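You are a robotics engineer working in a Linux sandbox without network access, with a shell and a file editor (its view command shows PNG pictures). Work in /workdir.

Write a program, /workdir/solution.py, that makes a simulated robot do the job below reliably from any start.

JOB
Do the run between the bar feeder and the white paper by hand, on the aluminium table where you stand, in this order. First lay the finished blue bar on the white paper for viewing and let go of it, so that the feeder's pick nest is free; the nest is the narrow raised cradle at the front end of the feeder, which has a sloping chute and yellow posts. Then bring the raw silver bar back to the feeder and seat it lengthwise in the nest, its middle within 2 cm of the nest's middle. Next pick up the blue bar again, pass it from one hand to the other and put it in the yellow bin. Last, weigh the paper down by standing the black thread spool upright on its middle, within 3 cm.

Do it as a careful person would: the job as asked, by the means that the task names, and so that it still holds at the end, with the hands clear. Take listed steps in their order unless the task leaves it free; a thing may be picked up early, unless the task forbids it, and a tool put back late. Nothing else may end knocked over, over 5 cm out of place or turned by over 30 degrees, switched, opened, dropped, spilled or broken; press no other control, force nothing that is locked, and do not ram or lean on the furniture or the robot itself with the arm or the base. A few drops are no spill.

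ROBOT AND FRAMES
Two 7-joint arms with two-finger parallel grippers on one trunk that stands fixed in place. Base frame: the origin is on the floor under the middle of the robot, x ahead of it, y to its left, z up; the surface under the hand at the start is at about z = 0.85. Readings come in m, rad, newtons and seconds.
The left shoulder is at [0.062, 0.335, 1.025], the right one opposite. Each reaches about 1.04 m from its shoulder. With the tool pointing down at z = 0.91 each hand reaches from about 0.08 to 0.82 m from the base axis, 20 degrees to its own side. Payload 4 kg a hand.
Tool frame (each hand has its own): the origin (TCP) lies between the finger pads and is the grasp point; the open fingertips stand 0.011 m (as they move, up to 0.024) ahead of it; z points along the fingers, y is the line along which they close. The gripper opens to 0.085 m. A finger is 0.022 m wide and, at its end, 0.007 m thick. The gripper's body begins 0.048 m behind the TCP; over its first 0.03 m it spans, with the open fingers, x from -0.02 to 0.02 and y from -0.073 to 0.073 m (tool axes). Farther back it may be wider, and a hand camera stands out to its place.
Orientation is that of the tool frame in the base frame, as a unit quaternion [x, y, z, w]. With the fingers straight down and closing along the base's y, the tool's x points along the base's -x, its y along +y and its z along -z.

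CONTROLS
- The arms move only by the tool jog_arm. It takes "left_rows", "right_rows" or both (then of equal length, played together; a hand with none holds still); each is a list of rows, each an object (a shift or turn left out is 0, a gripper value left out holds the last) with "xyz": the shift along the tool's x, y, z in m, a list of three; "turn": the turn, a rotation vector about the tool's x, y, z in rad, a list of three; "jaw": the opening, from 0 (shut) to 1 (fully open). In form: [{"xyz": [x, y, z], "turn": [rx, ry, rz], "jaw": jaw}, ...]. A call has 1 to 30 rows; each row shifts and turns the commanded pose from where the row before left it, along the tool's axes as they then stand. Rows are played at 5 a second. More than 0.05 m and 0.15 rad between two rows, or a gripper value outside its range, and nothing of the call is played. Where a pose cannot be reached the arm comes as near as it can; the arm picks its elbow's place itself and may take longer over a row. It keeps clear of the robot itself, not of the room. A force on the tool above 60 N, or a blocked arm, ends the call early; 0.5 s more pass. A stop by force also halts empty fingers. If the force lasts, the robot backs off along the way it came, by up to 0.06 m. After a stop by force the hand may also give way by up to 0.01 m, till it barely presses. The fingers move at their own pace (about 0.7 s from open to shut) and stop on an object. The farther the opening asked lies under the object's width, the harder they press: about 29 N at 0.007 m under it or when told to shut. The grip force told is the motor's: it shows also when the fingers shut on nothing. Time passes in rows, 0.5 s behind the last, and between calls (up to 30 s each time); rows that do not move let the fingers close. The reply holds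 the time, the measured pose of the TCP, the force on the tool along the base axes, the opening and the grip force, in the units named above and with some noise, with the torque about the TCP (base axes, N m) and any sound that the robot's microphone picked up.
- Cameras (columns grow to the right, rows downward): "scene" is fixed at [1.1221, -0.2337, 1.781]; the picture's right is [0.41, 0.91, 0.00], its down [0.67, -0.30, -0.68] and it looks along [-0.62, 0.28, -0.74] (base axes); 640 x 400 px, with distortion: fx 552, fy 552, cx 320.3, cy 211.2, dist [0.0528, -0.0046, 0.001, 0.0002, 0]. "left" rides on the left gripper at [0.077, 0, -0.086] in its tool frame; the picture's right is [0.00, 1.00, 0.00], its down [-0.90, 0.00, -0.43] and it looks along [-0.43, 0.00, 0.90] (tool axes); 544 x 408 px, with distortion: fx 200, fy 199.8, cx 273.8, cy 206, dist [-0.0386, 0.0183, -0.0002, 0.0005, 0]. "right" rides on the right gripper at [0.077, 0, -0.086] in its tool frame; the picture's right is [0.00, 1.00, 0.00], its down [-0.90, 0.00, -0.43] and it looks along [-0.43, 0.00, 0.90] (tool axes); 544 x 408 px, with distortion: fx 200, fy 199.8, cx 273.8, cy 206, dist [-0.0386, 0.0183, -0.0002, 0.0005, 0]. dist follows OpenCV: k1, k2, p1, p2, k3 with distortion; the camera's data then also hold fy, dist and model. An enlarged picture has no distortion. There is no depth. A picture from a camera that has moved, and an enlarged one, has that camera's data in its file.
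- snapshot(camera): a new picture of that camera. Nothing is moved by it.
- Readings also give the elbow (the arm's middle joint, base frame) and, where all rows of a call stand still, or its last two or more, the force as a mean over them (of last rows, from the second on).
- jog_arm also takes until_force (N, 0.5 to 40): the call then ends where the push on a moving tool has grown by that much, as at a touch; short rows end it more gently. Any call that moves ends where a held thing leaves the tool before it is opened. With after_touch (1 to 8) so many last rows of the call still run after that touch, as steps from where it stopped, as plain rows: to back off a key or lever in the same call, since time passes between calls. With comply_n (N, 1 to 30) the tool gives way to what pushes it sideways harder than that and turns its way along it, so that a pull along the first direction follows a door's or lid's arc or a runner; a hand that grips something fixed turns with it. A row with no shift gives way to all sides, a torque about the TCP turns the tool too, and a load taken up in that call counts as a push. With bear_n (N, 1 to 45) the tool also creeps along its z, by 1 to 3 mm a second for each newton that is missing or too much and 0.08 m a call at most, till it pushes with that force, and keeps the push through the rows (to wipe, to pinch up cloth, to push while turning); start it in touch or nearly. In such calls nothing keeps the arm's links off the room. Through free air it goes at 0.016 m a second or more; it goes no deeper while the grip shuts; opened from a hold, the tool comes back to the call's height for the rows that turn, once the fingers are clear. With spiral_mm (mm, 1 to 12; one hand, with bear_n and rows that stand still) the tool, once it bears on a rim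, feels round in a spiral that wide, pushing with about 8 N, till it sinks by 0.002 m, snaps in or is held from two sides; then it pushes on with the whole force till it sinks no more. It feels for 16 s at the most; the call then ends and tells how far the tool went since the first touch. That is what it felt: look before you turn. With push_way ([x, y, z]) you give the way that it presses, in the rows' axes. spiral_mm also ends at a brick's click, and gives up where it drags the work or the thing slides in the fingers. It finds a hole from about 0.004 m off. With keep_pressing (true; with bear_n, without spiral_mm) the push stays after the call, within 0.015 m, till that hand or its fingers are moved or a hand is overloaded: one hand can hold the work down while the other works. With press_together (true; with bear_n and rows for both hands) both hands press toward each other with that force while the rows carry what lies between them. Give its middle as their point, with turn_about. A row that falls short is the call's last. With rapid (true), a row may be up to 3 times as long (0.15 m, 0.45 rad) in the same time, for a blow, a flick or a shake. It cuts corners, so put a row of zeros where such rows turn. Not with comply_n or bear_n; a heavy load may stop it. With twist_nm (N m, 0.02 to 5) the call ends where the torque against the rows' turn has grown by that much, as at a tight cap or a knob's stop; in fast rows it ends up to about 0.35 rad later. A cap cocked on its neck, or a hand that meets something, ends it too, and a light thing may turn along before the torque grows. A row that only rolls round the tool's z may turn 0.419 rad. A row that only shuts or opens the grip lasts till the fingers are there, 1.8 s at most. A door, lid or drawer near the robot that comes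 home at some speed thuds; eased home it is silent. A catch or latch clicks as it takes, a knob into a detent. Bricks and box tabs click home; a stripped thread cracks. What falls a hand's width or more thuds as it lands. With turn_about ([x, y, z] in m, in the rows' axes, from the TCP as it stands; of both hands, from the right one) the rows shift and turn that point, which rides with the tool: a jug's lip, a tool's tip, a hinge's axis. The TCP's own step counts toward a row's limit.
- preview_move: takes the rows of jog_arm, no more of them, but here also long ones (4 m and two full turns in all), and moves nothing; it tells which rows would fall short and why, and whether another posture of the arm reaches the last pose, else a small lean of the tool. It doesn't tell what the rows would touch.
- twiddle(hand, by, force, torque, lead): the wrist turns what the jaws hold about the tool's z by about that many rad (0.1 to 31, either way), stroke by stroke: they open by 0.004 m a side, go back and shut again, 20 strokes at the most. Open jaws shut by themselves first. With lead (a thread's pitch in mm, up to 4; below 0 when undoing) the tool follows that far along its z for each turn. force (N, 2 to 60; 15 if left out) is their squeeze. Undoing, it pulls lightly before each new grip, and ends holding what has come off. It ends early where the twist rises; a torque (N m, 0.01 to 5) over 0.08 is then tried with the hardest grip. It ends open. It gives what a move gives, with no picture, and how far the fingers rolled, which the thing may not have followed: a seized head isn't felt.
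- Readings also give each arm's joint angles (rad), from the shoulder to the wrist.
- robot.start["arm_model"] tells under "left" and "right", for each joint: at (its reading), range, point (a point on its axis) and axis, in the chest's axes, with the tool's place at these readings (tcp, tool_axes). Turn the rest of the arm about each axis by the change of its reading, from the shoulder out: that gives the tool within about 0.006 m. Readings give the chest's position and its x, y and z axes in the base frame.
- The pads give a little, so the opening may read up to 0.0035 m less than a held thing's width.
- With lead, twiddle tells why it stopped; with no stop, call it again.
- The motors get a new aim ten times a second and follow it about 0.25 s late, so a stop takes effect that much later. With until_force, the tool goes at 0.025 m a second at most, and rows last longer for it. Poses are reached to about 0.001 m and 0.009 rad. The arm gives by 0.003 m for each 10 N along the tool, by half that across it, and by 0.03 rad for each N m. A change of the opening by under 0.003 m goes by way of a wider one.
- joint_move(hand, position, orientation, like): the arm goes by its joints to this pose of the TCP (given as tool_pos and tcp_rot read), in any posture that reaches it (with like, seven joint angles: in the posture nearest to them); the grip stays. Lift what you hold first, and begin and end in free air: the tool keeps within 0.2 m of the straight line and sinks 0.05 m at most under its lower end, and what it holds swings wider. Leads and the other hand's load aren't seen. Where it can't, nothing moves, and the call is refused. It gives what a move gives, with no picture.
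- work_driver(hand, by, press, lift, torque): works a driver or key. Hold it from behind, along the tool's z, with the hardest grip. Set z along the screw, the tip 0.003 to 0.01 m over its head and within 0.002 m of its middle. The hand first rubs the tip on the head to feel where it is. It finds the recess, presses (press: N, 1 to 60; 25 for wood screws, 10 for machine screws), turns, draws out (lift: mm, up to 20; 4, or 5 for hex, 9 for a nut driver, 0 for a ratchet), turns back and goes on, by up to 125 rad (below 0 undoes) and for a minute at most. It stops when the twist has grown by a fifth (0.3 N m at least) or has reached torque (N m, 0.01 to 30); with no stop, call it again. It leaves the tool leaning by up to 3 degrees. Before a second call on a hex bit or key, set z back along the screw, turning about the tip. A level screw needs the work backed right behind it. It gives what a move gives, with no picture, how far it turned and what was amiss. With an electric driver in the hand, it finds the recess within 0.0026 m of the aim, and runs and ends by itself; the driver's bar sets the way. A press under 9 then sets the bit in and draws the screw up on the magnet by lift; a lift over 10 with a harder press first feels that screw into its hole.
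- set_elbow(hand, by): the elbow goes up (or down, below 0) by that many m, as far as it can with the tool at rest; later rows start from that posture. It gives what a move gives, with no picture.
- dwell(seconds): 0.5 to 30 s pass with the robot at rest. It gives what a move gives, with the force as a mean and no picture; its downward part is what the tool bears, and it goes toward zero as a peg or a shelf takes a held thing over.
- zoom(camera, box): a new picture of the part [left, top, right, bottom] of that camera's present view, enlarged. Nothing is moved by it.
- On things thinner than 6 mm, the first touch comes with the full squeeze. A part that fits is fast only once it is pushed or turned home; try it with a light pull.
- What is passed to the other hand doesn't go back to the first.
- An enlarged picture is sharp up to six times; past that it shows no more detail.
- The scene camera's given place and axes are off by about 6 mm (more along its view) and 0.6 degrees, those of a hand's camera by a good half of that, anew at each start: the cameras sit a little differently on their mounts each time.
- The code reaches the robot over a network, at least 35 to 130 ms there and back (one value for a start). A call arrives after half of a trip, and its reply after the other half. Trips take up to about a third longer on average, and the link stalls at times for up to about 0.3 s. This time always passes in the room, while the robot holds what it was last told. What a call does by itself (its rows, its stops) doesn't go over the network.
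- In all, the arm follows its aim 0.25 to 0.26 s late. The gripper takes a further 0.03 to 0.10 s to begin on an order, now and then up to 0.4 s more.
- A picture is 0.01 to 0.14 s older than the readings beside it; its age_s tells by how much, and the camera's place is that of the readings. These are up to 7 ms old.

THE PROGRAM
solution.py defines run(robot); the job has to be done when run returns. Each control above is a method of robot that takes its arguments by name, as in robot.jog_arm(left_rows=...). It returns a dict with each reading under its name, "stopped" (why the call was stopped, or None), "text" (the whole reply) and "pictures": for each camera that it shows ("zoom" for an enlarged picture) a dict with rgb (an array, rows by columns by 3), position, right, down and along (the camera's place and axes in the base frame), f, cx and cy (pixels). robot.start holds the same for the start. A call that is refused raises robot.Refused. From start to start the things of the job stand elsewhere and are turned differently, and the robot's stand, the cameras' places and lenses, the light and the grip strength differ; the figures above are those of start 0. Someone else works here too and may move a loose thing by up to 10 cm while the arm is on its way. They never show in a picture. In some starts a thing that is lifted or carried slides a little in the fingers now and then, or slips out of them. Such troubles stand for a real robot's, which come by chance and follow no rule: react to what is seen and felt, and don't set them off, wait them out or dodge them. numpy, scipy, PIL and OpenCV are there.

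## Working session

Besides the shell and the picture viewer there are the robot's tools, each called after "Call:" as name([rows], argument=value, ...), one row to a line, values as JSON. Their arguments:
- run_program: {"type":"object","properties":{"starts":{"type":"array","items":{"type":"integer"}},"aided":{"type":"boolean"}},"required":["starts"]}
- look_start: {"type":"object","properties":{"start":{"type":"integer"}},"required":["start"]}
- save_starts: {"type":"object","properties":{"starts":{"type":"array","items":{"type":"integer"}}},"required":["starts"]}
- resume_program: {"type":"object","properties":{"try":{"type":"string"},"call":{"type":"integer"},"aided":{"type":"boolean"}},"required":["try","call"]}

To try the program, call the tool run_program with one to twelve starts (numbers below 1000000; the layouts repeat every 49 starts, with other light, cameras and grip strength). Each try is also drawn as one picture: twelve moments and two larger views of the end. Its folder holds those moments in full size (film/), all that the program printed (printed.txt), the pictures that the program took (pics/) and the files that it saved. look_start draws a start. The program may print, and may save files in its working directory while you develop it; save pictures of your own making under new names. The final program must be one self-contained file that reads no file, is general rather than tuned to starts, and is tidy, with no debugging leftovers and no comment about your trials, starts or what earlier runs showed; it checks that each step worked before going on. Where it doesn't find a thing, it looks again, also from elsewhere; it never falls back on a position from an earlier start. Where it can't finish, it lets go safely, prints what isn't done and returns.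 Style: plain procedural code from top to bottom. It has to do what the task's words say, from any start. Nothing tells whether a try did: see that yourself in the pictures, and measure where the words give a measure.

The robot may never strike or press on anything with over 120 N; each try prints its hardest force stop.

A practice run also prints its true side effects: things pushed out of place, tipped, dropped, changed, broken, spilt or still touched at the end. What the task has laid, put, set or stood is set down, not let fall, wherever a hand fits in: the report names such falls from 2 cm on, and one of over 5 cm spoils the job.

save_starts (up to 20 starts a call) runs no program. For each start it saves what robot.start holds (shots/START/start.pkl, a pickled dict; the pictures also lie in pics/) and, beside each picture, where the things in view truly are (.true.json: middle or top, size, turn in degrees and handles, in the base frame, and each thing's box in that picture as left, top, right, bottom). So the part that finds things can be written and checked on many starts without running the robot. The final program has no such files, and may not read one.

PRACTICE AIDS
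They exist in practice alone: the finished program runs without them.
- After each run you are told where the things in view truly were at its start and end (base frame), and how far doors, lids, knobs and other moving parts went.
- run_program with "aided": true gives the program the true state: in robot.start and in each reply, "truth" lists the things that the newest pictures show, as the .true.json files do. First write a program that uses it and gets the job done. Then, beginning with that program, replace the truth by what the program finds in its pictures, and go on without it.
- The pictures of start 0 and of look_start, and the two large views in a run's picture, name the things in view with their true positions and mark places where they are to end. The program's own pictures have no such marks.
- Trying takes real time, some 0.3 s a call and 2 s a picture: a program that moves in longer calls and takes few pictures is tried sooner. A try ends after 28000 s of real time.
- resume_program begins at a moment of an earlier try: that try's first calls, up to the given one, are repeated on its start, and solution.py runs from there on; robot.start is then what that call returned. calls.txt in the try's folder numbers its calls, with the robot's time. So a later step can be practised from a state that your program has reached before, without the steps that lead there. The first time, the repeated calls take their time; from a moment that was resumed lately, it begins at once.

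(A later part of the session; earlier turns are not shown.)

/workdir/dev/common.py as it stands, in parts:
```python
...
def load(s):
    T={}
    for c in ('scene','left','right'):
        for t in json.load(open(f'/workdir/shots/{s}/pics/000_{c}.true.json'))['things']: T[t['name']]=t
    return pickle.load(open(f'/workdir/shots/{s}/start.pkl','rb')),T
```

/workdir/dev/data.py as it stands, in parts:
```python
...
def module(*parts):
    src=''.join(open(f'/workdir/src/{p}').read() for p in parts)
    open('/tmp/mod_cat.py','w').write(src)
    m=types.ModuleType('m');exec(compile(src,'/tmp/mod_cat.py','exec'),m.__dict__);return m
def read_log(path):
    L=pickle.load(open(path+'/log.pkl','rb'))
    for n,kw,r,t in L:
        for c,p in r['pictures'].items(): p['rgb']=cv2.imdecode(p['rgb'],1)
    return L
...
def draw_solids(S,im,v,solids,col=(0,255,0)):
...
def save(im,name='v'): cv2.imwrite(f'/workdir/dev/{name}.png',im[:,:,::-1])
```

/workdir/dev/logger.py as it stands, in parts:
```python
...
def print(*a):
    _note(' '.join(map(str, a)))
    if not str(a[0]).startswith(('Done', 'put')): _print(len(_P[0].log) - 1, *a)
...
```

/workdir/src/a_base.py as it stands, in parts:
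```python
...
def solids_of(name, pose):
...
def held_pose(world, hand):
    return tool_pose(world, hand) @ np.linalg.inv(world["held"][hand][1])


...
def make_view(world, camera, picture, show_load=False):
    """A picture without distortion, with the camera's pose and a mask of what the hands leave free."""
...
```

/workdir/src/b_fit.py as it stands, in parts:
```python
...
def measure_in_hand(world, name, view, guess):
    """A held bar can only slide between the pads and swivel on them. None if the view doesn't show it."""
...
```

```bash
cd /workdir; cat src/d_act.py; cat dev/logger.py; cat build.sh; cat dev/data.py
```

```text
# ---------------------------------------------------------------- moving

def jog(world, hand, rows, **options):
    """Play the rows and check that nothing held has been lost. Returns whether the arm was stopped early."""
    try:
        world["reply"] = world["robot"].jog_arm(**{hand + "_rows": rows + [{"xyz": [0, 0, 0]}]}, **options)
    except world["robot"].Refused as refusal:
        raise Trouble(f"a move was refused: {refusal}")
    for holder, (name, _) in list(world["held"].items()):
        if opening_of(world, holder) < WIDTH[name] - 8 * MM:
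            x, y = held_pose(world, holder)[:2, 3]
            world["things"][name] = flat_pose(x, y, TABLE + resting_height(name), yaw_of(held_pose(world, holder)))
            world["measured"].discard(name)
            del world["held"][holder]
            raise Trouble(f"the {name} slipped out of the {holder} hand")
    return bool(world["reply"]["stopped"])


def follow(world, hand, poses, **options):
    """Jog through the poses. Returns whether the arm was stopped early."""
    for first in range(0, len(poses), 29):
        chain = [tool_pose(world, hand), *poses[first:first + 29]]
        steps = [np.linalg.inv(a) @ b for a, b in zip(chain, chain[1:])]
        rows = [{"xyz": limited(step[:3, 3], 0.049), "turn": limited(Rotation.from_matrix(step[:3, :3]).as_rotvec(), 0.149)}
                for step in steps]
        if jog(world, hand, rows, **options):
            return True
    return False


def limited(vector, size):
    return (unit(vector) * min(np.linalg.norm(vector), size)).tolist()


def apart(first, second):
    """How far two poses differ; ten degrees count as about a centimetre."""
    angle = Rotation.from_matrix(first[:3, :3].T @ second[:3, :3]).magnitude()
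    return np.linalg.norm(first[:3, 3] - second[:3, 3]) + 0.05 * angle


def set_opening(world, hand, opening):
    jog(world, hand, [{"jaw": float(np.clip(opening / FULL_OPENING, 0, 1))}])


def travel(world, hand, goal, tolerance=0.012):
    """Move through free air, round whatever is in the way."""
    route = plan_route(world, hand, goal)
    for _ in range(3):
        if follow(world, hand, path_through(hand, [tool_pose(world, hand)] + route)):
            raise Trouble(f"the {hand} arm was stopped: {world['reply']['stopped']}")
        if apart(tool_pose(world, hand), goal) < tolerance:
            return
        route = plan_route(world, hand, goal) if apart(tool_pose(world, hand), goal) > 0.02 else [goal]
    if apart(tool_pose(world, hand), goal) > max(tolerance, 4 * MM):
        raise Trouble(f"the {hand} arm can't get there")


def creep(world, hand, goal, step, force):
    """Move straight to the pose, but stop at a touch. Returns whether there was one."""
    path = path_between(hand, tool_pose(world, hand), goal, step, 0.03)
    return follow(world, hand, path, until_force=force)


def withdraw(world, hand, goal):
    if creep(world, hand, goal, 5 * MM, 20):
        raise Trouble(f"the {hand} hand met something on its way out")


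def park(world, hand):
    travel(world, hand, leaning_pose([0.42, 0.95 * SHOULDER[hand][1], TABLE + 0.33], np.radians(15)), 0.03)


# ---------------------------------------------------------------- looking

# For each thing: the ways to look at it, from how far, and how much round it to enlarge.
LOOKS = {
    "feeder": ([(0, 0, -1), (0, 0.55, -1)], 0.26, 0.12),
    "blue bar": ([(0, -0.1, -1), (0.6, 0, -1), (0, 0.5, -1)], 0.27, 0.085),
    "raw bar": ([(0.3, 0, -1)], 0.24, 0.085),
    "black spool": ([(0, 0, -1)], 0.29, 0.08),
    "paper": ([(0, 0, -1)], 0.36, 0.19),
    "bin": ([(0, 0, -1)], 0.4, 0.19),
}
LOOK_AT = {"feeder": (0.04, 0.01, 0.0), "bin": (0.0, 0.0, 0.07)}
# Lookouts high over the table as (x, y, lean in degrees): two for the first look round, two more for a search.
LOOKOUTS = {"left": [(0.48, 0.2, 25), (0.66, 0.26, 40), (0.4, 0.36, 10), (0.72, 0.02, 40)],
            "right": [(0.48, -0.3, 25), (0.68, -0.25, 35), (0.38, -0.12, 10), (0.7, -0.42, 35)]}


def go_to_lookout(world, hand, index):
    x, y, lean = LOOKOUTS[hand][index]
    travel(world, hand, leaning_pose([x, y, TABLE + 0.35], np.radians(lean)), 0.03)


def look_round(world, hand, lookouts):
    views = []
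    for index in lookouts:
        go_to_lookout(world, hand, index)
        views.append(wide_view(world, hand))
    return views


def places_to_look(world, hand, name):
    """Where the thing was last, then where pictures from here and from ever more lookouts put it."""
    if name in world["things"]:
        yield world["things"][name]
    views = [wide_view(world, "scene"), wide_view(world, hand)]
    yield from guesses(world, name, views)[:2]
    for lookouts in ((0, 1), (2, 3)):
        views += look_round(world, hand, lookouts)
        yield from guesses(world, name, views)
    if OTHER[hand] not in world["held"]:
        park(world, hand)
        views += look_round(world, OTHER[hand], range(4))
        park(world, OTHER[hand])
        yield from guesses(world, name, views)


def locate(world, hand, name):
    """Measure the thing from close by, searching for it if it isn't where it was."""
    ways, distance, radius = LOOKS[name]
    world["measured"].discard(name)
    for guess in places_to_look(world, hand, name):
        point, views = apply(guess, np.array([LOOK_AT.get(name, (0.0, 0.0, 0.0))]))[0], []
        for way in ways:
            travel(world, hand, plan_look(world, hand, point, way, distance))
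            views.append(close_view(world, hand, point, radius))
        pose = measure(world, name, views, guess)
        if pose is not None:
            world["things"][name] = pose
            world["measured"].add(name)
            return
    raise Trouble(f"the {name} can't be found")


def glance(world, hand, name):
    """Measure the thing again from where the hand is. Returns how far it has moved; infinity if it is gone."""
    known = world["things"][name]
    view = wide_view(world, hand) if name == "bin" else close_view(world, hand, known[:3, 3], 0.075)
    pose = measure(world, name, [view], known)
    if pose is None:
        world["measured"].discard(name)
        return np.inf
    world["things"][name] = pose
    world["measured"].add(name)
    return apart(pose, known)


def check_grip(world, hand):
    """See how a held bar lies in the fingers now. Returns how far it has slid."""
    name, known = world["held"][hand][0], held_pose(world, hand)
    if name in SPOOL_RADIUS:
        return 0.0
    pose = measure_in_hand(world, name, close_view(world, hand, known[:3, 3], 0.07, show_load=True), known)
    if pose is None:
        return 0.0
    world["held"][hand] = name, np.linalg.inv(pose) @ tool_pose(world, hand)
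    return apart(pose, known)


def survey(world):
    """Calibrate the hand cameras on the fingers and find everything that stands on the table."""
    views = [wide_view(world, "scene")]
    for hand in ("right", "left"):
        set_opening(world, hand, FULL_OPENING)
        seen, pads = [], []
        for index in (0, 1):
            seen += look_round(world, hand, [index])
            pads.append(close_view(world, hand, tool_pose(world, hand)[:3, 3], 0.06))
        fix = mount_error(pads, world["mount"][hand])
        world["mount"][hand] = world["mount"][hand] @ fix
        views += [dict(view, pose=view["pose"] @ fix) for view in seen]
    for name in ("feeder", "bin", "black spool", "white spool", "blue bar", "paper", "raw bar"):
        found = guesses(world, name, views)
        if not found and len(views) < 7:
            views += look_round(world, "left", (2, 3))
            found = guesses(world, name, views)
        if found:
            world["things"][name] = found[0]
        elif name == "feeder":
            raise Trouble("the feeder can't be found")
    locate(world, "right", "bin")
    park(world, "right")
    locate(world, "left", "feeder")


# ---------------------------------------------------------------- picking, placing and passing

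def choose_pick(world, hand, name, place):
    """A square grip if there is a good one; otherwise also one to move the thing somewhere clear, or a slanted one."""
    options = []
    for target, slanted, extra in ((place, False, 0), ("clear spot", False, 2), (place, True, 1), ("clear spot", True, 3)):
        if options and min(option[0] for option in options) < 3.5:
            break
        if not slanted or (name not in SPOOL_RADIUS and target in ("paper", "clear spot")):
            plan = plan_pick(world, hand, name, target, slanted)
            if plan:
                options.append((plan[0] + extra, target, plan[1:]))
    if not options:
        world["measured"].discard(name)
        raise Trouble(f"there is no safe grip on the {name}")
    return min(options, key=lambda option: option[0])[1:]


def pick(world, hand, name, place):
    """Take the thing up with a grip that suits the place. Returns where it can go with that grip."""
    if name not in world["measured"]:
        locate(world, hand, name)
    target, (pose, grip, opening, (way_in, way_out)) = choose_pick(world, hand, name, place)
    planned = world["things"][name]
    travel(world, hand, shifted(pose, way_in), 2 * MM)
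    set_opening(world, hand, opening)
    if glance(world, hand, name) > 6 * MM:
        raise Trouble(f"the {name} has been moved")
    pose = world["things"][name] @ np.linalg.inv(planned) @ pose
    travel(world, hand, shifted(pose, way_in), MM)
    if creep(world, hand, pose, 4 * MM, 4) and apart(tool_pose(world, hand), pose) > 4 * MM:
        world["measured"].discard(name)
        withdraw(world, hand, shifted(pose, way_in))
        raise Trouble(f"the fingers met something on their way to the {name}")
    set_opening(world, hand, 0.0)
    world["measured"].discard(name)
    if abs(opening_of(world, hand) - WIDTH[name]) > 7 * MM:
        set_opening(world, hand, opening)
        withdraw(world, hand, shifted(pose, way_in))
        raise Trouble(f"the fingers didn't shut on the {name}")
    world["held"][hand] = name, grip
    del world["things"][name]
    withdraw(world, hand, shifted(pose, way_out))
    return target


def let_go(world, hand, way_out):
    name = world["held"][hand][0]
    world["things"][name] = held_pose(world, hand)
    del world["held"][hand]
    set_opening(world, hand, min(FULL_OPENING, max(RELEASE[name], opening_of(world, hand) + 0.012)))
    withdraw(world, hand, shifted(tool_pose(world, hand), way_out))


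def put(world, hand, place):
    """Set the held thing down by touch and let go. Returns False, still holding it, if its grip doesn't allow that."""
    name = world["held"][hand][0]
    for _ in range(5):
        if place in ("paper", "bin") and place not in world["measured"]:
            locate(world, hand, place)
        placing = workable_placing(world, hand, name, place, world["held"][hand][1][None], np.zeros(1))
        if not placing:
            return False
        goal, (way_out, way_in) = placing[2:]
        travel(world, hand, shifted(goal, way_in) @ world["held"][hand][1], 2 * MM)
        if check_grip(world, hand) > 4 * MM or (place == "bin" and glance(world, hand, "bin") > 8 * MM):
            continue
        pose = goal @ world["held"][hand][1]
        travel(world, hand, shifted(pose, way_in), 0.7 * MM)
        touched = creep(world, hand, shifted(pose, -8 * MM * unit(way_in)), 2 * MM, 3)
        short = (tool_pose(world, hand) - pose)[:3, 3] @ unit(way_in)
        print("put", name, place, touched, round(short * 1000, 1), world["reply"][hand + "_force"])
        if touched and short < (0.025 if name in SPOOL_RADIUS else 0.006):
            let_go(world, hand, way_out)
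            world["things"][name] = shifted(goal, (world["things"][name] - goal)[:3, 3] * (place != "nest") * [1, 1, 0])
            return True
        withdraw(world, hand, shifted(pose, way_in))
        world["measured"].discard(place)
    raise Trouble(f"the {name} doesn't come to rest at the {place}")


def bring(world, hand, name, place):
    """Get the thing to the place, by way of a clear spot on the table if it needs a better grip."""
    for _ in range(3):
        target = place if hand in world["held"] else pick(world, hand, name, place)
        if target == place and (place == "other hand" or put(world, hand, place)):
            return
        if not put(world, hand, "clear spot"):
            break
    raise Trouble(f"the {name} can't be brought to the {place}")


def pass_over(world, giver, taker):
    name = world["held"][giver][0]
    check_grip(world, giver)
    plan = plan_handover(world, giver, taker, "bin") or plan_handover(world, giver, taker, "clear spot")
    if not plan:
        put(world, giver, "clear spot")
        raise Trouble("this grip leaves no room for the other hand")
    stand, face, grip = plan
    travel(world, giver, stand)
    set_opening(world, taker, OPENINGS[name][-1])
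    back = make_pose(-0.07 * UP)
    travel(world, taker, held_pose(world, giver) @ face @ grip @ back)
    if check_grip(world, giver) > 4 * MM:
        raise Trouble(f"the {name} has slid in the fingers")
    pose = held_pose(world, giver) @ face @ grip
    travel(world, taker, pose @ back, MM)
    if not creep(world, taker, pose, 4 * MM, 4):
        set_opening(world, taker, 0.0)
    if abs(opening_of(world, taker) - WIDTH[name]) > 5 * MM:
        set_opening(world, taker, OPENINGS[name][-1])
        withdraw(world, taker, pose @ back)
        raise Trouble(f"the {taker} hand didn't get hold of the {name}")
    world["held"], world["passed"] = {taker: (name, grip)}, True
    set_opening(world, giver, OPENINGS[name][-1])
    withdraw(world, giver, tool_pose(world, giver) @ back)


# ---------------------------------------------------------------- the job

def where_on(world, hand, name, place):
    """The thing's pose in the frame of the place, as it is seen now."""
    if glance(world, hand, name) == np.inf:
        locate(world, hand, name)
    if place == "paper":
        locate(world, hand, place)
    return np.linalg.inv(world["things"][place]) @ world["things"][name]


def lay_blue_bar_on_paper(world):
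    bring(world, "left", "blue bar", "paper")
    bar = where_on(world, "left", "blue bar", "paper")
    if np.any(np.abs(apply(bar, corners(BAR))[:, :2]) > PAPER[:2]):
        raise Trouble("the blue bar isn't wholly on the paper")


def seat_raw_bar(world):
    bring(world, "left", "raw bar", "nest")
    bar = where_on(world, "left", "raw bar", "feeder")
    if abs(bar[0, 3]) > 0.017 or np.linalg.norm(bar[1:3, 3]) > 0.005 or abs(bar[0, 0]) < 0.99:
        raise Trouble("the raw bar isn't seated")


def pass_blue_bar_to_bin(world):
    if not world["passed"]:
        bring(world, "left", "blue bar", "other hand")
        pass_over(world, "left", "right")
    park(world, "left")
    bring(world, "right", "blue bar", "bin")
    bar = where_on(world, "right", "blue bar", "bin")
    if np.any(np.abs(bar[:3, 3]) > [0.11, 0.068, 0.08]):
        raise Trouble("the blue bar isn't in the bin")
    park(world, "right")


def stand_spool_on_paper(world):
    bring(world, "left", "black spool", "paper")
    spool = where_on(world, "left", "black spool", "paper")
    if np.linalg.norm(spool[:2, 3]) > 0.02 or spool[2, 2] < 0.99:
        raise Trouble("the spool doesn't stand on the paper's middle")


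STEPS = [("find the things on the table", survey),
         ("lay the blue bar on the paper", lay_blue_bar_on_paper),
         ("seat the raw bar in the nest", seat_raw_bar),
         ("pass the blue bar to the other hand and put it in the bin", pass_blue_bar_to_bin),
         ("stand the black spool on the paper", stand_spool_on_paper)]


def attempt(world, action, tries):
    """Do the action, again after any trouble. Returns whether it worked in the end."""
    for _ in range(tries):
        try:
            action(world)
            return True
        except Trouble as trouble:
            print(f"Trouble: {trouble}.")
    return False


def clear_hands(world):
    """Set down whatever is still held and take both hands away from the work."""
    for hand in SHOULDER:
        if hand in world["held"]:
            put(world, hand, "clear spot")
        park(world, hand)


def run(robot):
    world = new_world(robot)
    left_to_do = list(STEPS)
    while left_to_do and attempt(world, left_to_do[0][1], 7):
        print(f"Done: {left_to_do.pop(0)[0]}.")
    attempt(world, clear_hands, 3)
    for words, _ in left_to_do:
        print(f"Not done: {words}.")


# ---- development logger
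import pickle as _pickle, time as _time, copy as _copy, traceback as _tb
_real_run = run
_W = [None]; _TRUTH = {}; _EV = []; _P = [None]
_KEY = {'blue bar':'finished anodised bar','raw bar':'raw aluminium bar','black spool':'thread spool','white spool':'part-used thread spool','bin':'done bin','feeder':'bar feeder','paper':'sheet of paper'}
_new_world = new_world
def new_world(robot):
    _W[0] = _new_world(robot); return _W[0]
def _state():
    w = _W[0]
    return w and _copy.deepcopy({k: v for k, v in w.items() if k not in ('robot', 'reply')})
class _Proxy:
    def __init__(s, robot):
        s._r = robot; s.start = robot.start; s.Refused = robot.Refused; s.log = []
        s._add('start', {}, robot.start)
    def _add(s, name, kw, rep):
        r = {k: v for k, v in rep.items() if k not in ('scene', 'left', 'right', 'zoom', 'pictures')}
        r['pictures'] = {c: dict(p, rgb=cv2.imencode('.png', p['rgb'])[1]) for c, p in rep.get('pictures', {}).items()}
        for t in rep.get('truth', []): _TRUTH[t['name']] = t
        r['state'] = _state()
        s.log.append((name, kw, r, '/'.join(f.name for f in _tb.extract_stack()[:-2] if f.name not in ('run','<module>','attempt','call','wrapped') and 'solution' in f.filename)))
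    def __getattr__(s, name):
        def call(**kw):
            rep = getattr(s._r, name)(**kw)
            s._add(name, kw, rep)
            if rep.get('stopped'): _note('stopped: %s' % rep['stopped'])
            return rep
        return call
def _note(text): _EV.append('%d %s' % (len(_P[0].log) - 1, text))
def _err(name, pose):
    t = _TRUTH.get(_KEY[name])
    if pose is None: return 'None'
    if not t: return str(np.round(pose[:3, 3], 3))
    c = np.array(t.get('centre', t.get('top')), float) - {'feeder': np.array([.207, .095, .055]), 'bin': np.array([0, 0, .004])}.get(name, 0)
    return 'err ' + str(np.round((pose[:3, 3] - c) * 1000).astype(int))
def _wrap(fn, say):
    def wrapped(*a, **k):
        r = fn(*a, **k); _note(say(r, *a, **k)); return r
    return wrapped
_score = [0]
_fit_thing = fit_thing
def fit_thing(*a, **k):
    r = _fit_thing(*a, **k); _score[0] = r[1]; return r
def _g(g):
    c = g @ np.array([0, 0, .014, 1]); return 'p%.0f a%.1f h%.1f' % (np.degrees(np.arctan2(-g[0, 2], -g[2, 2])), c[0] * 1e3, c[2] * 1e3)
measure = _wrap(measure, lambda r, w, n, v, g: 'measure %s x%d %s sc %.2f' % (n, len(v), _err(n, r), _score[0]))
measure_in_hand = _wrap(measure_in_hand, lambda r, w, n, v, g: 'in hand %s %s sc %.2f %s' % (n, _err(n, r), _score[0], '' if r is None else 'moved %s %.1f deg' % (np.round((np.linalg.inv(g) @ r)[[0, 2], 3] * 1e3, 1), np.degrees((np.linalg.inv(g) @ r)[0, 2]))))
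choose_pick = _wrap(choose_pick, lambda r, w, h, n, p: 'pick %s for %s: %s op %.0f in %s out %s' % (n, r[0], _g(r[1][1]), r[1][2] * 1e3, np.round(unit(r[1][3][0]), 1), np.round(unit(r[1][3][1]), 1)))
plan_handover = _wrap(plan_handover, lambda r, *a: 'handover %s' % (r and _g(r[2])))
mount_error = _wrap(mount_error, lambda r, *a: 'mount %s' % np.round(r[:3, 3] * 1e3, 1))
_print = print
def print(*a):
    _note(' '.join(map(str, a)))
    if not str(a[0]).startswith(('Done', 'put')): _print(len(_P[0].log) - 1, *a)
def run(robot):
    p = _P[0] = _Proxy(robot); t = _time.time()
    try: _real_run(p)
    finally:
        _pickle.dump(p.log, open('log.pkl', 'wb')); open('events.txt', 'w').write('\n'.join(_EV) + '\n')
        _print('real %.0f s, calls %d, robot time %.0f' % (_time.time() - t, len(p.log), _W[0]['reply']['time']))
#!/bin/sh
cd /workdir
cat src/a_base.py src/b_fit.py src/c_plan.py src/d_act.py > solution.py
[ "$1" = clean ] || cat dev/logger.py >> solution.py
python3 -m pyflakes solution.py 2>/dev/null; python3 -c "import ast;ast.parse(open('solution.py').read())"; wc -l solution.py
import pickle,cv2,numpy as np,types,sys,glob,importlib.util
sys.path.insert(0,'/workdir/dev')
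from montage import mont
def module(*parts):
    src=''.join(open(f'/workdir/src/{p}').read() for p in parts)
    open('/tmp/mod_cat.py','w').write(src)
    m=types.ModuleType('m');exec(compile(src,'/tmp/mod_cat.py','exec'),m.__dict__);return m
def read_log(path):
    L=pickle.load(open(path+'/log.pkl','rb'))
    for n,kw,r,t in L:
        for c,p in r['pictures'].items(): p['rgb']=cv2.imdecode(p['rgb'],1)
    return L
def views(S,path,fix=None):
    L=read_log(path); w=S.new_world(types.SimpleNamespace(start=L[0][2])); out=[];T={}
    if fix: fix(w)
    for n,kw,r,t in L:
        if 'left_tool_pos' in r: w['reply']=r
        for x in r.get('truth',[]): T[x['name']]=x
        for c,p in r['pictures'].items():
            cam=kw.get('camera',c); v=S.make_view(w,cam,p); v['tag']=t or 'start'; v['truth']=dict(T); v['reply']=w['reply']; out.append(v)
    for v in out:
        for k,x in T.items(): v['truth'].setdefault(k,x)
    return w,out
def true_pose(S,T,name):
    key={'blue bar':'finished anodised bar','raw bar':'raw aluminium bar','black spool':'thread spool','white spool':'part-used thread spool','bin':'done bin','feeder':'bar feeder','paper':'sheet of paper'}[name]
    t=T.get(key)
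    if t is None: return None
    c=np.array(t.get('centre',t.get('top')),float)
    if name=='feeder': return S.make_pose(c+[-0.207,-0.095,-0.055])
    if name=='paper':
        k=np.array(t['corners']);d=k[0]-k[3];return S.flat_pose(*c,np.arctan2(d[1],d[0]))
    if name=='bin': return S.flat_pose(c[0],c[1],0.85,np.radians(t['yaw']-90))
    if 'spool' in name: return S.make_pose(c)
    return S.flat_pose(*c,np.radians(t['yaw']+90))
def draw_solids(S,im,v,solids,col=(0,255,0)):
    import itertools
    for pose,half,r in solids:
        if half.max()>0.4: continue
        C=S.apply(pose,S.corners(half+[r,r,0]))
        for i,j in itertools.combinations(range(8),2):
            if bin(i^j).count('1')==1:
                P=np.linspace(C[i],C[j],40);vis=~S.hidden(v['pose'][:3,3],P,solids)&(((P-v['pose'][:3,3])@v['pose'][:3,2])>0.02)
                uv=S.project(v,P)
                for a in range(39):
                    if vis[a] and vis[a+1] and np.abs(uv[a:a+2]).max()<3000: cv2.line(im,tuple((uv[a]*16).astype(int)),tuple((uv[a+1]*16).astype(int)),col,1,cv2.LINE_AA,4)
    return im
def save(im,name='v'): cv2.imwrite(f'/workdir/dev/{name}.png',im[:,:,::-1])
```

```bash
cd /workdir; cat > dev/show.py <<'EOF'
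import sys,pickle,numpy as np
np.set_printoptions(precision=3,suppress=True,linewidth=200)
from scipy.spatial.transform import Rotation
L=pickle.load(open(sys.argv[1]+'/log.pkl','rb'))
a,b=int(sys.argv[2]),int(sys.argv[3])
for i,(n,kw,r,t) in enumerate(L):
    if a<=i<=b:
        h='left' if 'left_rows' in kw else 'right' if 'right_rows' in kw else kw.get('hand')
        t='/'.join(x for x in t.split('/') if x not in('jog','follow','_add'))
        if h:
            R=Rotation.from_quat(r[h+'_tcp_rot']).as_matrix()
            print(i,h[0],len(kw.get(h+'_rows',[])),t[-34:],np.array(r[h+'_tool_pos']),'z',np.round(R[:,2],2),'q',np.round(r[h+'_joint angles'],2),'el',np.round(r[h+'_elbow'],2),'op %.1f'%(r[h+'_opening']*1e3),'F',np.round(r[h+'_force']),'STOP' if r['stopped'] else '')
        else: print(i,n,kw.get('camera'),t[-40:])
EOF
python3 dev/show.py runs/007_start0 88 131
```

```text
88 l 2 _blue_bar_to_bin/bring/pick/travel [ 0.653 -0.067  0.928] z [ 0.13 -0.23 -0.96] q [ 0.42  0.93 -0.3   0.84  0.14  1.16  0.43] el [0.37 0.2  1.28] op 52.2 F [-0.  0.  0.] 
89 l 15 s_blue_bar_to_bin/bring/pick/creep [ 0.651 -0.068  0.879] z [ 0.13 -0.22 -0.97] q [ 0.42  0.97 -0.3   0.91  0.14  1.05  0.43] el [0.38 0.19 1.27] op 52.2 F [ 0. -0.  1.] 
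90 l 2 _bar_to_bin/bring/pick/set_opening [ 0.651 -0.068  0.879] z [ 0.13 -0.22 -0.97] q [ 0.42  0.97 -0.3   0.91  0.14  1.05  0.43] el [0.38 0.19 1.27] op 24.7 F [ 1.  1. -1.] 
91 l 12 r_to_bin/bring/pick/withdraw/creep [ 0.651 -0.069  0.923] z [ 0.13 -0.22 -0.97] q [ 0.43  0.94 -0.3   0.83  0.14  1.16  0.43] el [0.37 0.2  1.27] op 24.7 F [ 0. -0. -1.] 
92 zoom left r_to_bin/pass_over/check_grip/close_view
93 l 20 s_blue_bar_to_bin/pass_over/travel [ 0.551 -0.049  0.94 ] z [ 0.43 -0.75 -0.5 ] q [-0.13  0.76 -0.76  2.03  0.55 -0.36  1.52] el [0.34 0.38 1.33] op 24.7 F [ 0.  0. -1.] 
94 r 2 e_bar_to_bin/pass_over/set_opening [ 0.42  -0.317  1.181] z [ 0.26  0.   -0.97] q [ 0.33 -0.09  0.26  1.54  0.04  1.42 -0.07] el [ 0.03 -0.35  1.44] op 52.6 F [-1. -0.  0.] 
95 r 16 s_blue_bar_to_bin/pass_over/travel [ 0.564 -0.128  1.006] z [-0.3   0.48 -0.82] q [ 0.12  0.76  0.06  1.03 -0.57  1.65  0.79] el [ 0.35 -0.3   1.33] op 52.6 F [-1. -0.  0.] 
96 zoom left r_to_bin/pass_over/check_grip/close_view
97 zoom left r_to_bin/pass_over/check_grip/close_view
98 l 2 s_blue_bar_to_bin/pass_over/travel [ 0.55 -0.05  0.94] z [ 0.44 -0.75 -0.5 ] q [-0.11  0.75 -0.74  2.03  0.53 -0.38  1.52] el [0.34 0.37 1.34] op 24.7 F [-0.  1. -2.] 
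99 r 2 e_bar_to_bin/pass_over/set_opening [ 0.564 -0.128  1.006] z [-0.29  0.48 -0.82] q [ 0.12  0.76  0.06  1.03 -0.57  1.65  0.79] el [ 0.35 -0.3   1.33] op 52.6 F [-0. -0. -0.] 
100 r 2 s_blue_bar_to_bin/pass_over/travel [ 0.564 -0.129  1.005] z [-0.3   0.48 -0.82] q [ 0.11  0.77  0.06  1.02 -0.57  1.66  0.81] el [ 0.35 -0.3   1.33] op 52.6 F [-0. -1. -0.] 
101 zoom left r_to_bin/pass_over/check_grip/close_view
102 zoom left r_to_bin/pass_over/check_grip/close_view
103 l 2 s_blue_bar_to_bin/pass_over/travel [ 0.55  -0.049  0.94 ] z [ 0.43 -0.75 -0.5 ] q [-0.13  0.75 -0.75  2.03  0.54 -0.36  1.52] el [0.34 0.37 1.33] op 24.7 F [ 0.  0. -2.] 
104 r 2 e_bar_to_bin/pass_over/set_opening [ 0.564 -0.129  1.005] z [-0.3   0.48 -0.82] q [ 0.11  0.77  0.06  1.02 -0.57  1.66  0.81] el [ 0.35 -0.3   1.33] op 52.6 F [ 0.  0. -0.] 
105 r 2 s_blue_bar_to_bin/pass_over/travel [ 0.56  -0.124  1.008] z [-0.28  0.48 -0.83] q [ 0.13  0.74  0.07  1.06 -0.57  1.63  0.76] el [ 0.34 -0.3   1.34] op 52.6 F [-1.  1. -0.] 
106 zoom left r_to_bin/pass_over/check_grip/close_view
107 zoom left r_to_bin/pass_over/check_grip/close_view
108 l 30 s_blue_bar_to_bin/pass_over/travel [0.504 0.007 1.054] z [ 0.42 -0.75 -0.51] q [-0.63  0.62 -1.32  2.08  0.72 -0.02  1.34] el [0.25 0.48 1.37] op 24.7 F [-4. -8.  1.] STOP
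109 zoom left r_to_bin/pass_over/check_grip/close_view
110 l 8 s_blue_bar_to_bin/pass_over/travel [ 0.563 -0.035  0.941] z [ 0.46 -0.73 -0.5 ] q [-0.12  0.74 -0.7   2.03  0.57 -0.39  1.53] el [0.34 0.37 1.34] op 24.7 F [-0.  0. -1.] 
111 l 2 s_blue_bar_to_bin/pass_over/travel [ 0.55 -0.05  0.94] z [ 0.43 -0.75 -0.5 ] q [-0.12  0.75 -0.74  2.03  0.56 -0.36  1.49] el [0.34 0.37 1.34] op 24.7 F [-1. -0. -2.] 
112 r 2 e_bar_to_bin/pass_over/set_opening [ 0.557 -0.113  1.009] z [-0.29  0.48 -0.83] q [ 0.14  0.74  0.06  1.05 -0.57  1.63  0.75] el [ 0.34 -0.29  1.34] op 52.6 F [-0. -0.  0.] 
113 r 2 s_blue_bar_to_bin/pass_over/travel [ 0.561 -0.125  1.008] z [-0.29  0.49 -0.82] q [ 0.12  0.75  0.06  1.05 -0.57  1.64  0.77] el [ 0.34 -0.3   1.33] op 52.6 F [-1. -0.  0.] 
114 zoom left r_to_bin/pass_over/check_grip/close_view
115 zoom left r_to_bin/pass_over/check_grip/close_view
116 l 2 s_blue_bar_to_bin/pass_over/travel [ 0.55 -0.05  0.94] z [ 0.44 -0.75 -0.49] q [-0.1   0.74 -0.72  2.04  0.54 -0.39  1.5 ] el [0.34 0.36 1.34] op 24.7 F [ 0.  0. -2.] 
117 r 2 e_bar_to_bin/pass_over/set_opening [ 0.561 -0.125  1.009] z [-0.29  0.49 -0.82] q [ 0.12  0.75  0.06  1.05 -0.57  1.64  0.77] el [ 0.34 -0.3   1.33] op 52.6 F [-1.  1.  1.] 
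118 r 4 s_blue_bar_to_bin/pass_over/travel [ 0.557 -0.129  1.011] z [-0.37  0.37 -0.85] q [ 0.18  0.81  0.1   0.88 -0.5   1.8   0.6 ] el [ 0.36 -0.28  1.31] op 52.6 F [-0.  0.  0.] 
119 zoom left r_to_bin/pass_over/check_grip/close_view
120 r 2 s_blue_bar_to_bin/pass_over/travel [ 0.558 -0.129  1.011] z [-0.37  0.37 -0.85] q [ 0.18  0.82  0.1   0.87 -0.5   1.8   0.6 ] el [ 0.36 -0.28  1.31] op 52.6 F [ 1.  1. -0.] 
121 r 2 s_blue_bar_to_bin/pass_over/travel [ 0.557 -0.129  1.011] z [-0.37  0.37 -0.85] q [ 0.18  0.81  0.1   0.89 -0.5   1.79  0.6 ] el [ 0.36 -0.28  1.31] op 52.6 F [-0.  0.  0.] 
122 r 2 s_blue_bar_to_bin/pass_over/travel [ 0.558 -0.129  1.011] z [-0.37  0.37 -0.85] q [ 0.18  0.81  0.1   0.88 -0.5   1.79  0.6 ] el [ 0.36 -0.28  1.31] op 52.6 F [-0. -1. -0.] 
123 r 20 ss_blue_bar_to_bin/pass_over/creep [ 0.534 -0.102  0.951] z [-0.37  0.38 -0.85] q [ 0.22  0.8   0.08  1.12 -0.51  1.58  0.65] el [ 0.35 -0.27  1.32] op 51.9 F [0. 0. 0.] 
124 r 2 e_bar_to_bin/pass_over/set_opening [ 0.534 -0.101  0.953] z [-0.37  0.38 -0.85] q [ 0.22  0.8   0.08  1.11 -0.5   1.58  0.66] el [ 0.36 -0.27  1.32] op 25.0 F [2. 1. 1.] 
125 l 2 e_bar_to_bin/pass_over/set_opening [ 0.55 -0.05  0.94] z [ 0.43 -0.75 -0.5 ] q [-0.11  0.74 -0.73  2.03  0.55 -0.38  1.49] el [0.34 0.37 1.34] op 52.2 F [ 0. -0. -0.] 
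126 l 17 ar_to_bin/pass_over/withdraw/creep [0.52  0.002 0.975] z [ 0.43 -0.75 -0.5 ] q [-0.36  0.66 -0.91  2.15  0.66 -0.32  1.43] el [0.3  0.43 1.36] op 52.2 F [-1. -0.  0.] 
127 l 30 pass_blue_bar_to_bin/park/travel [0.5   0.054 1.01 ] z [ 0.42 -0.66 -0.63] q [-0.67  0.58 -1.27  2.11  0.52  0.07  1.14] el [0.23 0.48 1.38] op 52.2 F [ 0. -1. -1.] STOP
128 l 25 pass_blue_bar_to_bin/park/travel [0.493 0.056 1.015] z [ 0.41 -0.65 -0.64] q [-0.7   0.56 -1.31  2.11  0.48  0.11  1.11] el [0.22 0.48 1.39] op 52.2 F [-1.  1. -0.] STOP
129 l 25 clear_hands/park/travel [0.483 0.042 1.024] z [ 0.39 -0.64 -0.66] q [-0.67  0.53 -1.33  2.08  0.44  0.17  1.05] el [0.22 0.47 1.39] op 52.2 F [-0.  0.  0.] STOP
130 l 24 clear_hands/park/travel [0.42  0.318 1.179] z [ 0.26 -0.01 -0.97] q [-1.84  0.14 -2.01  1.52  0.16  1.42 -0.16] el [0.03 0.38 1.44] op 52.2 F [ 0. -0. -0.] 
131 r 8 clear_hands/put/travel [0.378 0.007 0.924] z [ 0.09  0.1  -0.99] q [ 0.94  0.4   0.17  1.78 -0.1   0.83  0.1 ] el [ 0.16 -0.2   1.41] op 25.0 F [-1. -1. -0.] 
```

View /workdir/runs/007_start0/film.png

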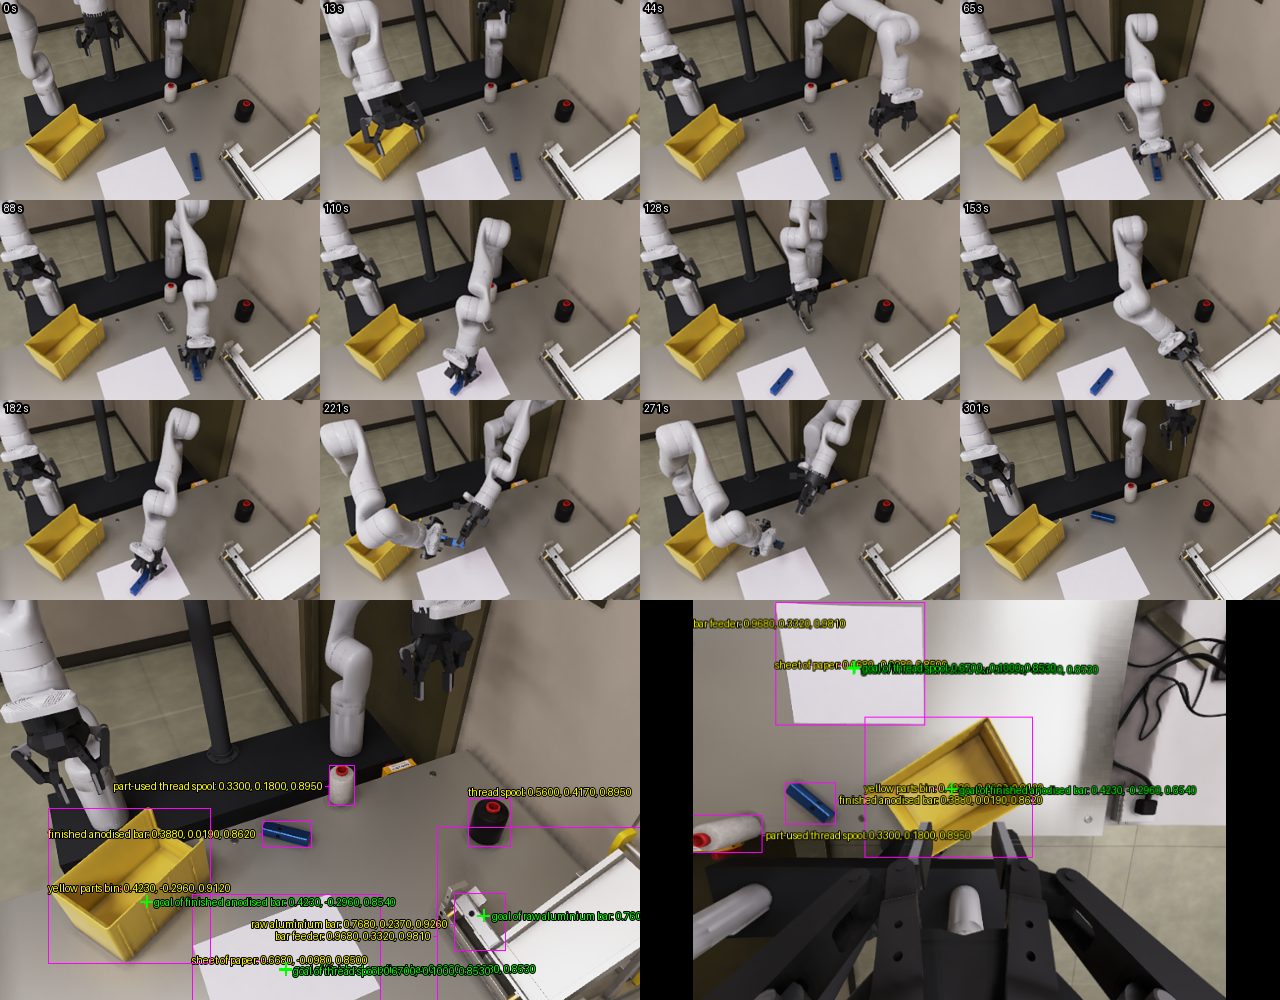

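```bash
cd /workdir; cat > dev/t_ik.py <<'EOF'
import sys,pickle,numpy as np,glob
np.set_printoptions(precision=3,suppress=True,linewidth=200)
from scipy.spatial.transform import Rotation as Ro
def fk(model,q,chest):
    R=np.eye(3);p=np.zeros(3);pts=[];axs=[]
    for j,a in zip(model['joints'],q):
        P=R@np.array(j['point'])+p;A=R@np.array(j['axis']);pts.append(P);axs.append(A)
        T=Ro.from_rotvec(A/np.linalg.norm(A)*(a-j['at'])).as_matrix();R=T@R;p=T@(p-P)+P
    return np.array(pts)+chest,np.array(axs),R@np.array(model['tcp'])+p+chest,R@np.array(model['tool_axes']).T
if __name__=='__main__':
    L=pickle.load(open('runs/007_start0/log.pkl','rb'))
    print(L[0][2]['arm_model'])
    print(L[93][2]['text'])
EOF
python3 dev/t_ik.py
```

```text
{'left': {'at': [0.41225, -0.00942, -0.0576, 1.26152, -0.00052, 1.88949, 2.6721], 'range': [[-3.05433, 3.05433], [-2.19911, 2.19911], [-3.05433, 3.05433], [0.03491, 2.53073], [-3.05433, 3.05433], [-2.04204, 2.04204], [-3.05433, 3.05433]], 'point': [[0.06, 0.33, -0.1284], [0.0622, 0.3349, 0.0], [0.0629, 0.3416, 0.2104], [0.0582, 0.3367, 0.4207], [0.2318, 0.2413, 0.486], [0.3214, 0.1956, 0.5192], [0.3213, 0.1955, 0.3518]], 'axis': [[0.0, 0.0, -1.0], [0.4006, 0.9162, 0.0], [-0.0087, 0.0038, 1.0], [0.4527, 0.8917, 0.0005], [0.8467, -0.4301, 0.3134], [0.4529, 0.8916, 0.0001], [0.0001, 0.0001, -1.0]], 'slides': [False, False, False, False, False, False, False], 'tcp': [0.3213, 0.1955, 0.2097], 'tool_axes': [[-1.0, 0.0005, -0.0001], [0.0005, 1.0, 0.0001], [0.0001, 0.0001, -1.0]]}, 'right': {'at': [0.61296, 0.21677, -0.06231, 1.00339, 0.01431, 1.92178, 2.47243], 'range': [[-3.05433, 3.05433], [-2.19911, 2.19911], [-3.05433, 3.05433], [0.03491, 2.53073], [-3.05433, 3.05433], [-2.04204, 2.04204], [-3.05433, 3.05433]], 'point': [[0.06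, -0.33, -0.1284], [0.0631, -0.3344, 0.0], [0.1038, -0.3136, 0.2055], [0.1368, -0.2826, 0.411], [0.2864, -0.1562, 0.4828], [0.3643, -0.0944, 0.5192], [0.3642, -0.0943, 0.3517]], 'axis': [[0.0, 0.0, 1.0], [-0.5753, 0.8179, 0.0], [-0.1759, -0.1237, -0.9766], [-0.6239, 0.7814, 0.0134], [-0.7367, -0.5823, -0.3439], [-0.6201, 0.7845, 0.0], [0.0, 0.0, 1.0]], 'slides': [False, False, False, False, False, False, False], 'tcp': [0.3642, -0.0943, 0.2097], 'tool_axes': [[-1.0, 0.0003, 0.0], [0.0003, 1.0, 0.0], [0.0, 0.0, -1.0]]}}
time: 196.0
left_tool_pos: [0.5506, -0.0486, 0.9399]
left_tcp_rot: [-0.33, 0.8, -0.497, 0.063]
left_force: [0.4, 0.5, -0.8]
left_torque: [0.03, 0.0, 0.01]
left_opening: 0.0247
left_grip_force: 29.0
left_joint angles: [-0.133, 0.759, -0.757, 2.028, 0.548, -0.365, 1.515]
left_elbow: [0.3414, 0.3757, 1.3338]
right_tool_pos: [0.4203, -0.3172, 1.1805]
right_tcp_rot: [0.991, 0.001, 0.131, -0.001]
right_force: [-0.8, -0.4, -0.1]
right_torque: [-0.01, 0.01, 0.05]
right_opening: 0.0852
right_grip_force: 0.1
right_joint angles: [0.33, -0.086, 0.258, 1.541, 0.038, 1.422, -0.068]
right_elbow: [0.0299, -0.3478, 1.4445]
left joints allow a turn about the tool's z of: [2.269, -6.283]
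chest position: [-0.0001, 0.0001, 1.0248]
chest axes: [[1.0, 0.0, 0.0], [0.0, 1.0, 0.0], [0.0, 0.0, 1.0]]
```

```bash
cd /workdir; cat dev/montage.py; cat > dev/t_hand.py <<'EOF'
import sys; sys.path.insert(0,'dev')
from data import *
S=module('a_base.py','b_fit.py','c_plan.py','d_act.py')
def world_at(L,i):
    w=dict(L[i][2]['state']); w['robot']=types.SimpleNamespace(start=L[0][2])
    j=i
    while 'left_tool_pos' not in L[j][2]: j-=1
    w['reply']=L[j][2]; return w
if __name__=='__main__':
    L=read_log(sys.argv[1]); ims=[]
    for i in eval(sys.argv[2]):
        n,kw,r,t=L[i]; w=world_at(L,i); h=kw['camera']
        v=S.make_view(w,h,r['pictures']['zoom'],True); name=w['held'][h][0]; g=S.held_pose(w,h)
        p=S.measure_in_hand(w,name,v,g)
        im=v['rgb'].copy(); im[v['free']==0]=im[v['free']==0]*0.6+np.array([60,0,0])
        draw_solids(S,im,v,S.solids_of(name,g),(255,255,0)); draw_solids(S,im,v,S.solids_of(name,p))
        ims.append(im)
    n=len(ims); ims+= [ims[0]*0]*(-n%3)
    save(np.vstack([np.hstack(ims[k:k+3]) for k in range(0,len(ims),3)]))
EOF
OMP_NUM_THREADS=1 python3 dev/t_hand.py runs/007_start0 '[52,73,75,92,96,114]'
```

```text
import sys,pickle,cv2,numpy as np
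def mont(ims,cols,scale=1.0,labels=None):
    out=[]
    for i,im in enumerate(ims):
        im=cv2.resize(im,None,fx=scale,fy=scale,interpolation=cv2.INTER_AREA if scale<1 else cv2.INTER_CUBIC).copy()
        if labels: cv2.putText(im,str(labels[i]),(4,18),0,0.6,(255,0,255),2)
        out.append(im)
    h=max(i.shape[0] for i in out);w=max(i.shape[1] for i in out)
    out=[np.pad(i,((0,h-i.shape[0]),(0,w-i.shape[1]),(0,0))) for i in out]
    while len(out)%cols: out.append(np.zeros_like(out[0]))
    return np.vstack([np.hstack(out[i:i+cols]) for i in range(0,len(out),cols)])
if __name__=='__main__':
    cam=sys.argv[1];a,b=int(sys.argv[2]),int(sys.argv[3])
    ims=[pickle.load(open(f'shots/{s}/start.pkl','rb'))['pictures'][cam]['rgb'] for s in range(a,b)]
    cv2.imwrite(sys.argv[4],mont(ims,3,1.0,list(range(a,b)))[:,:,::-1])
```

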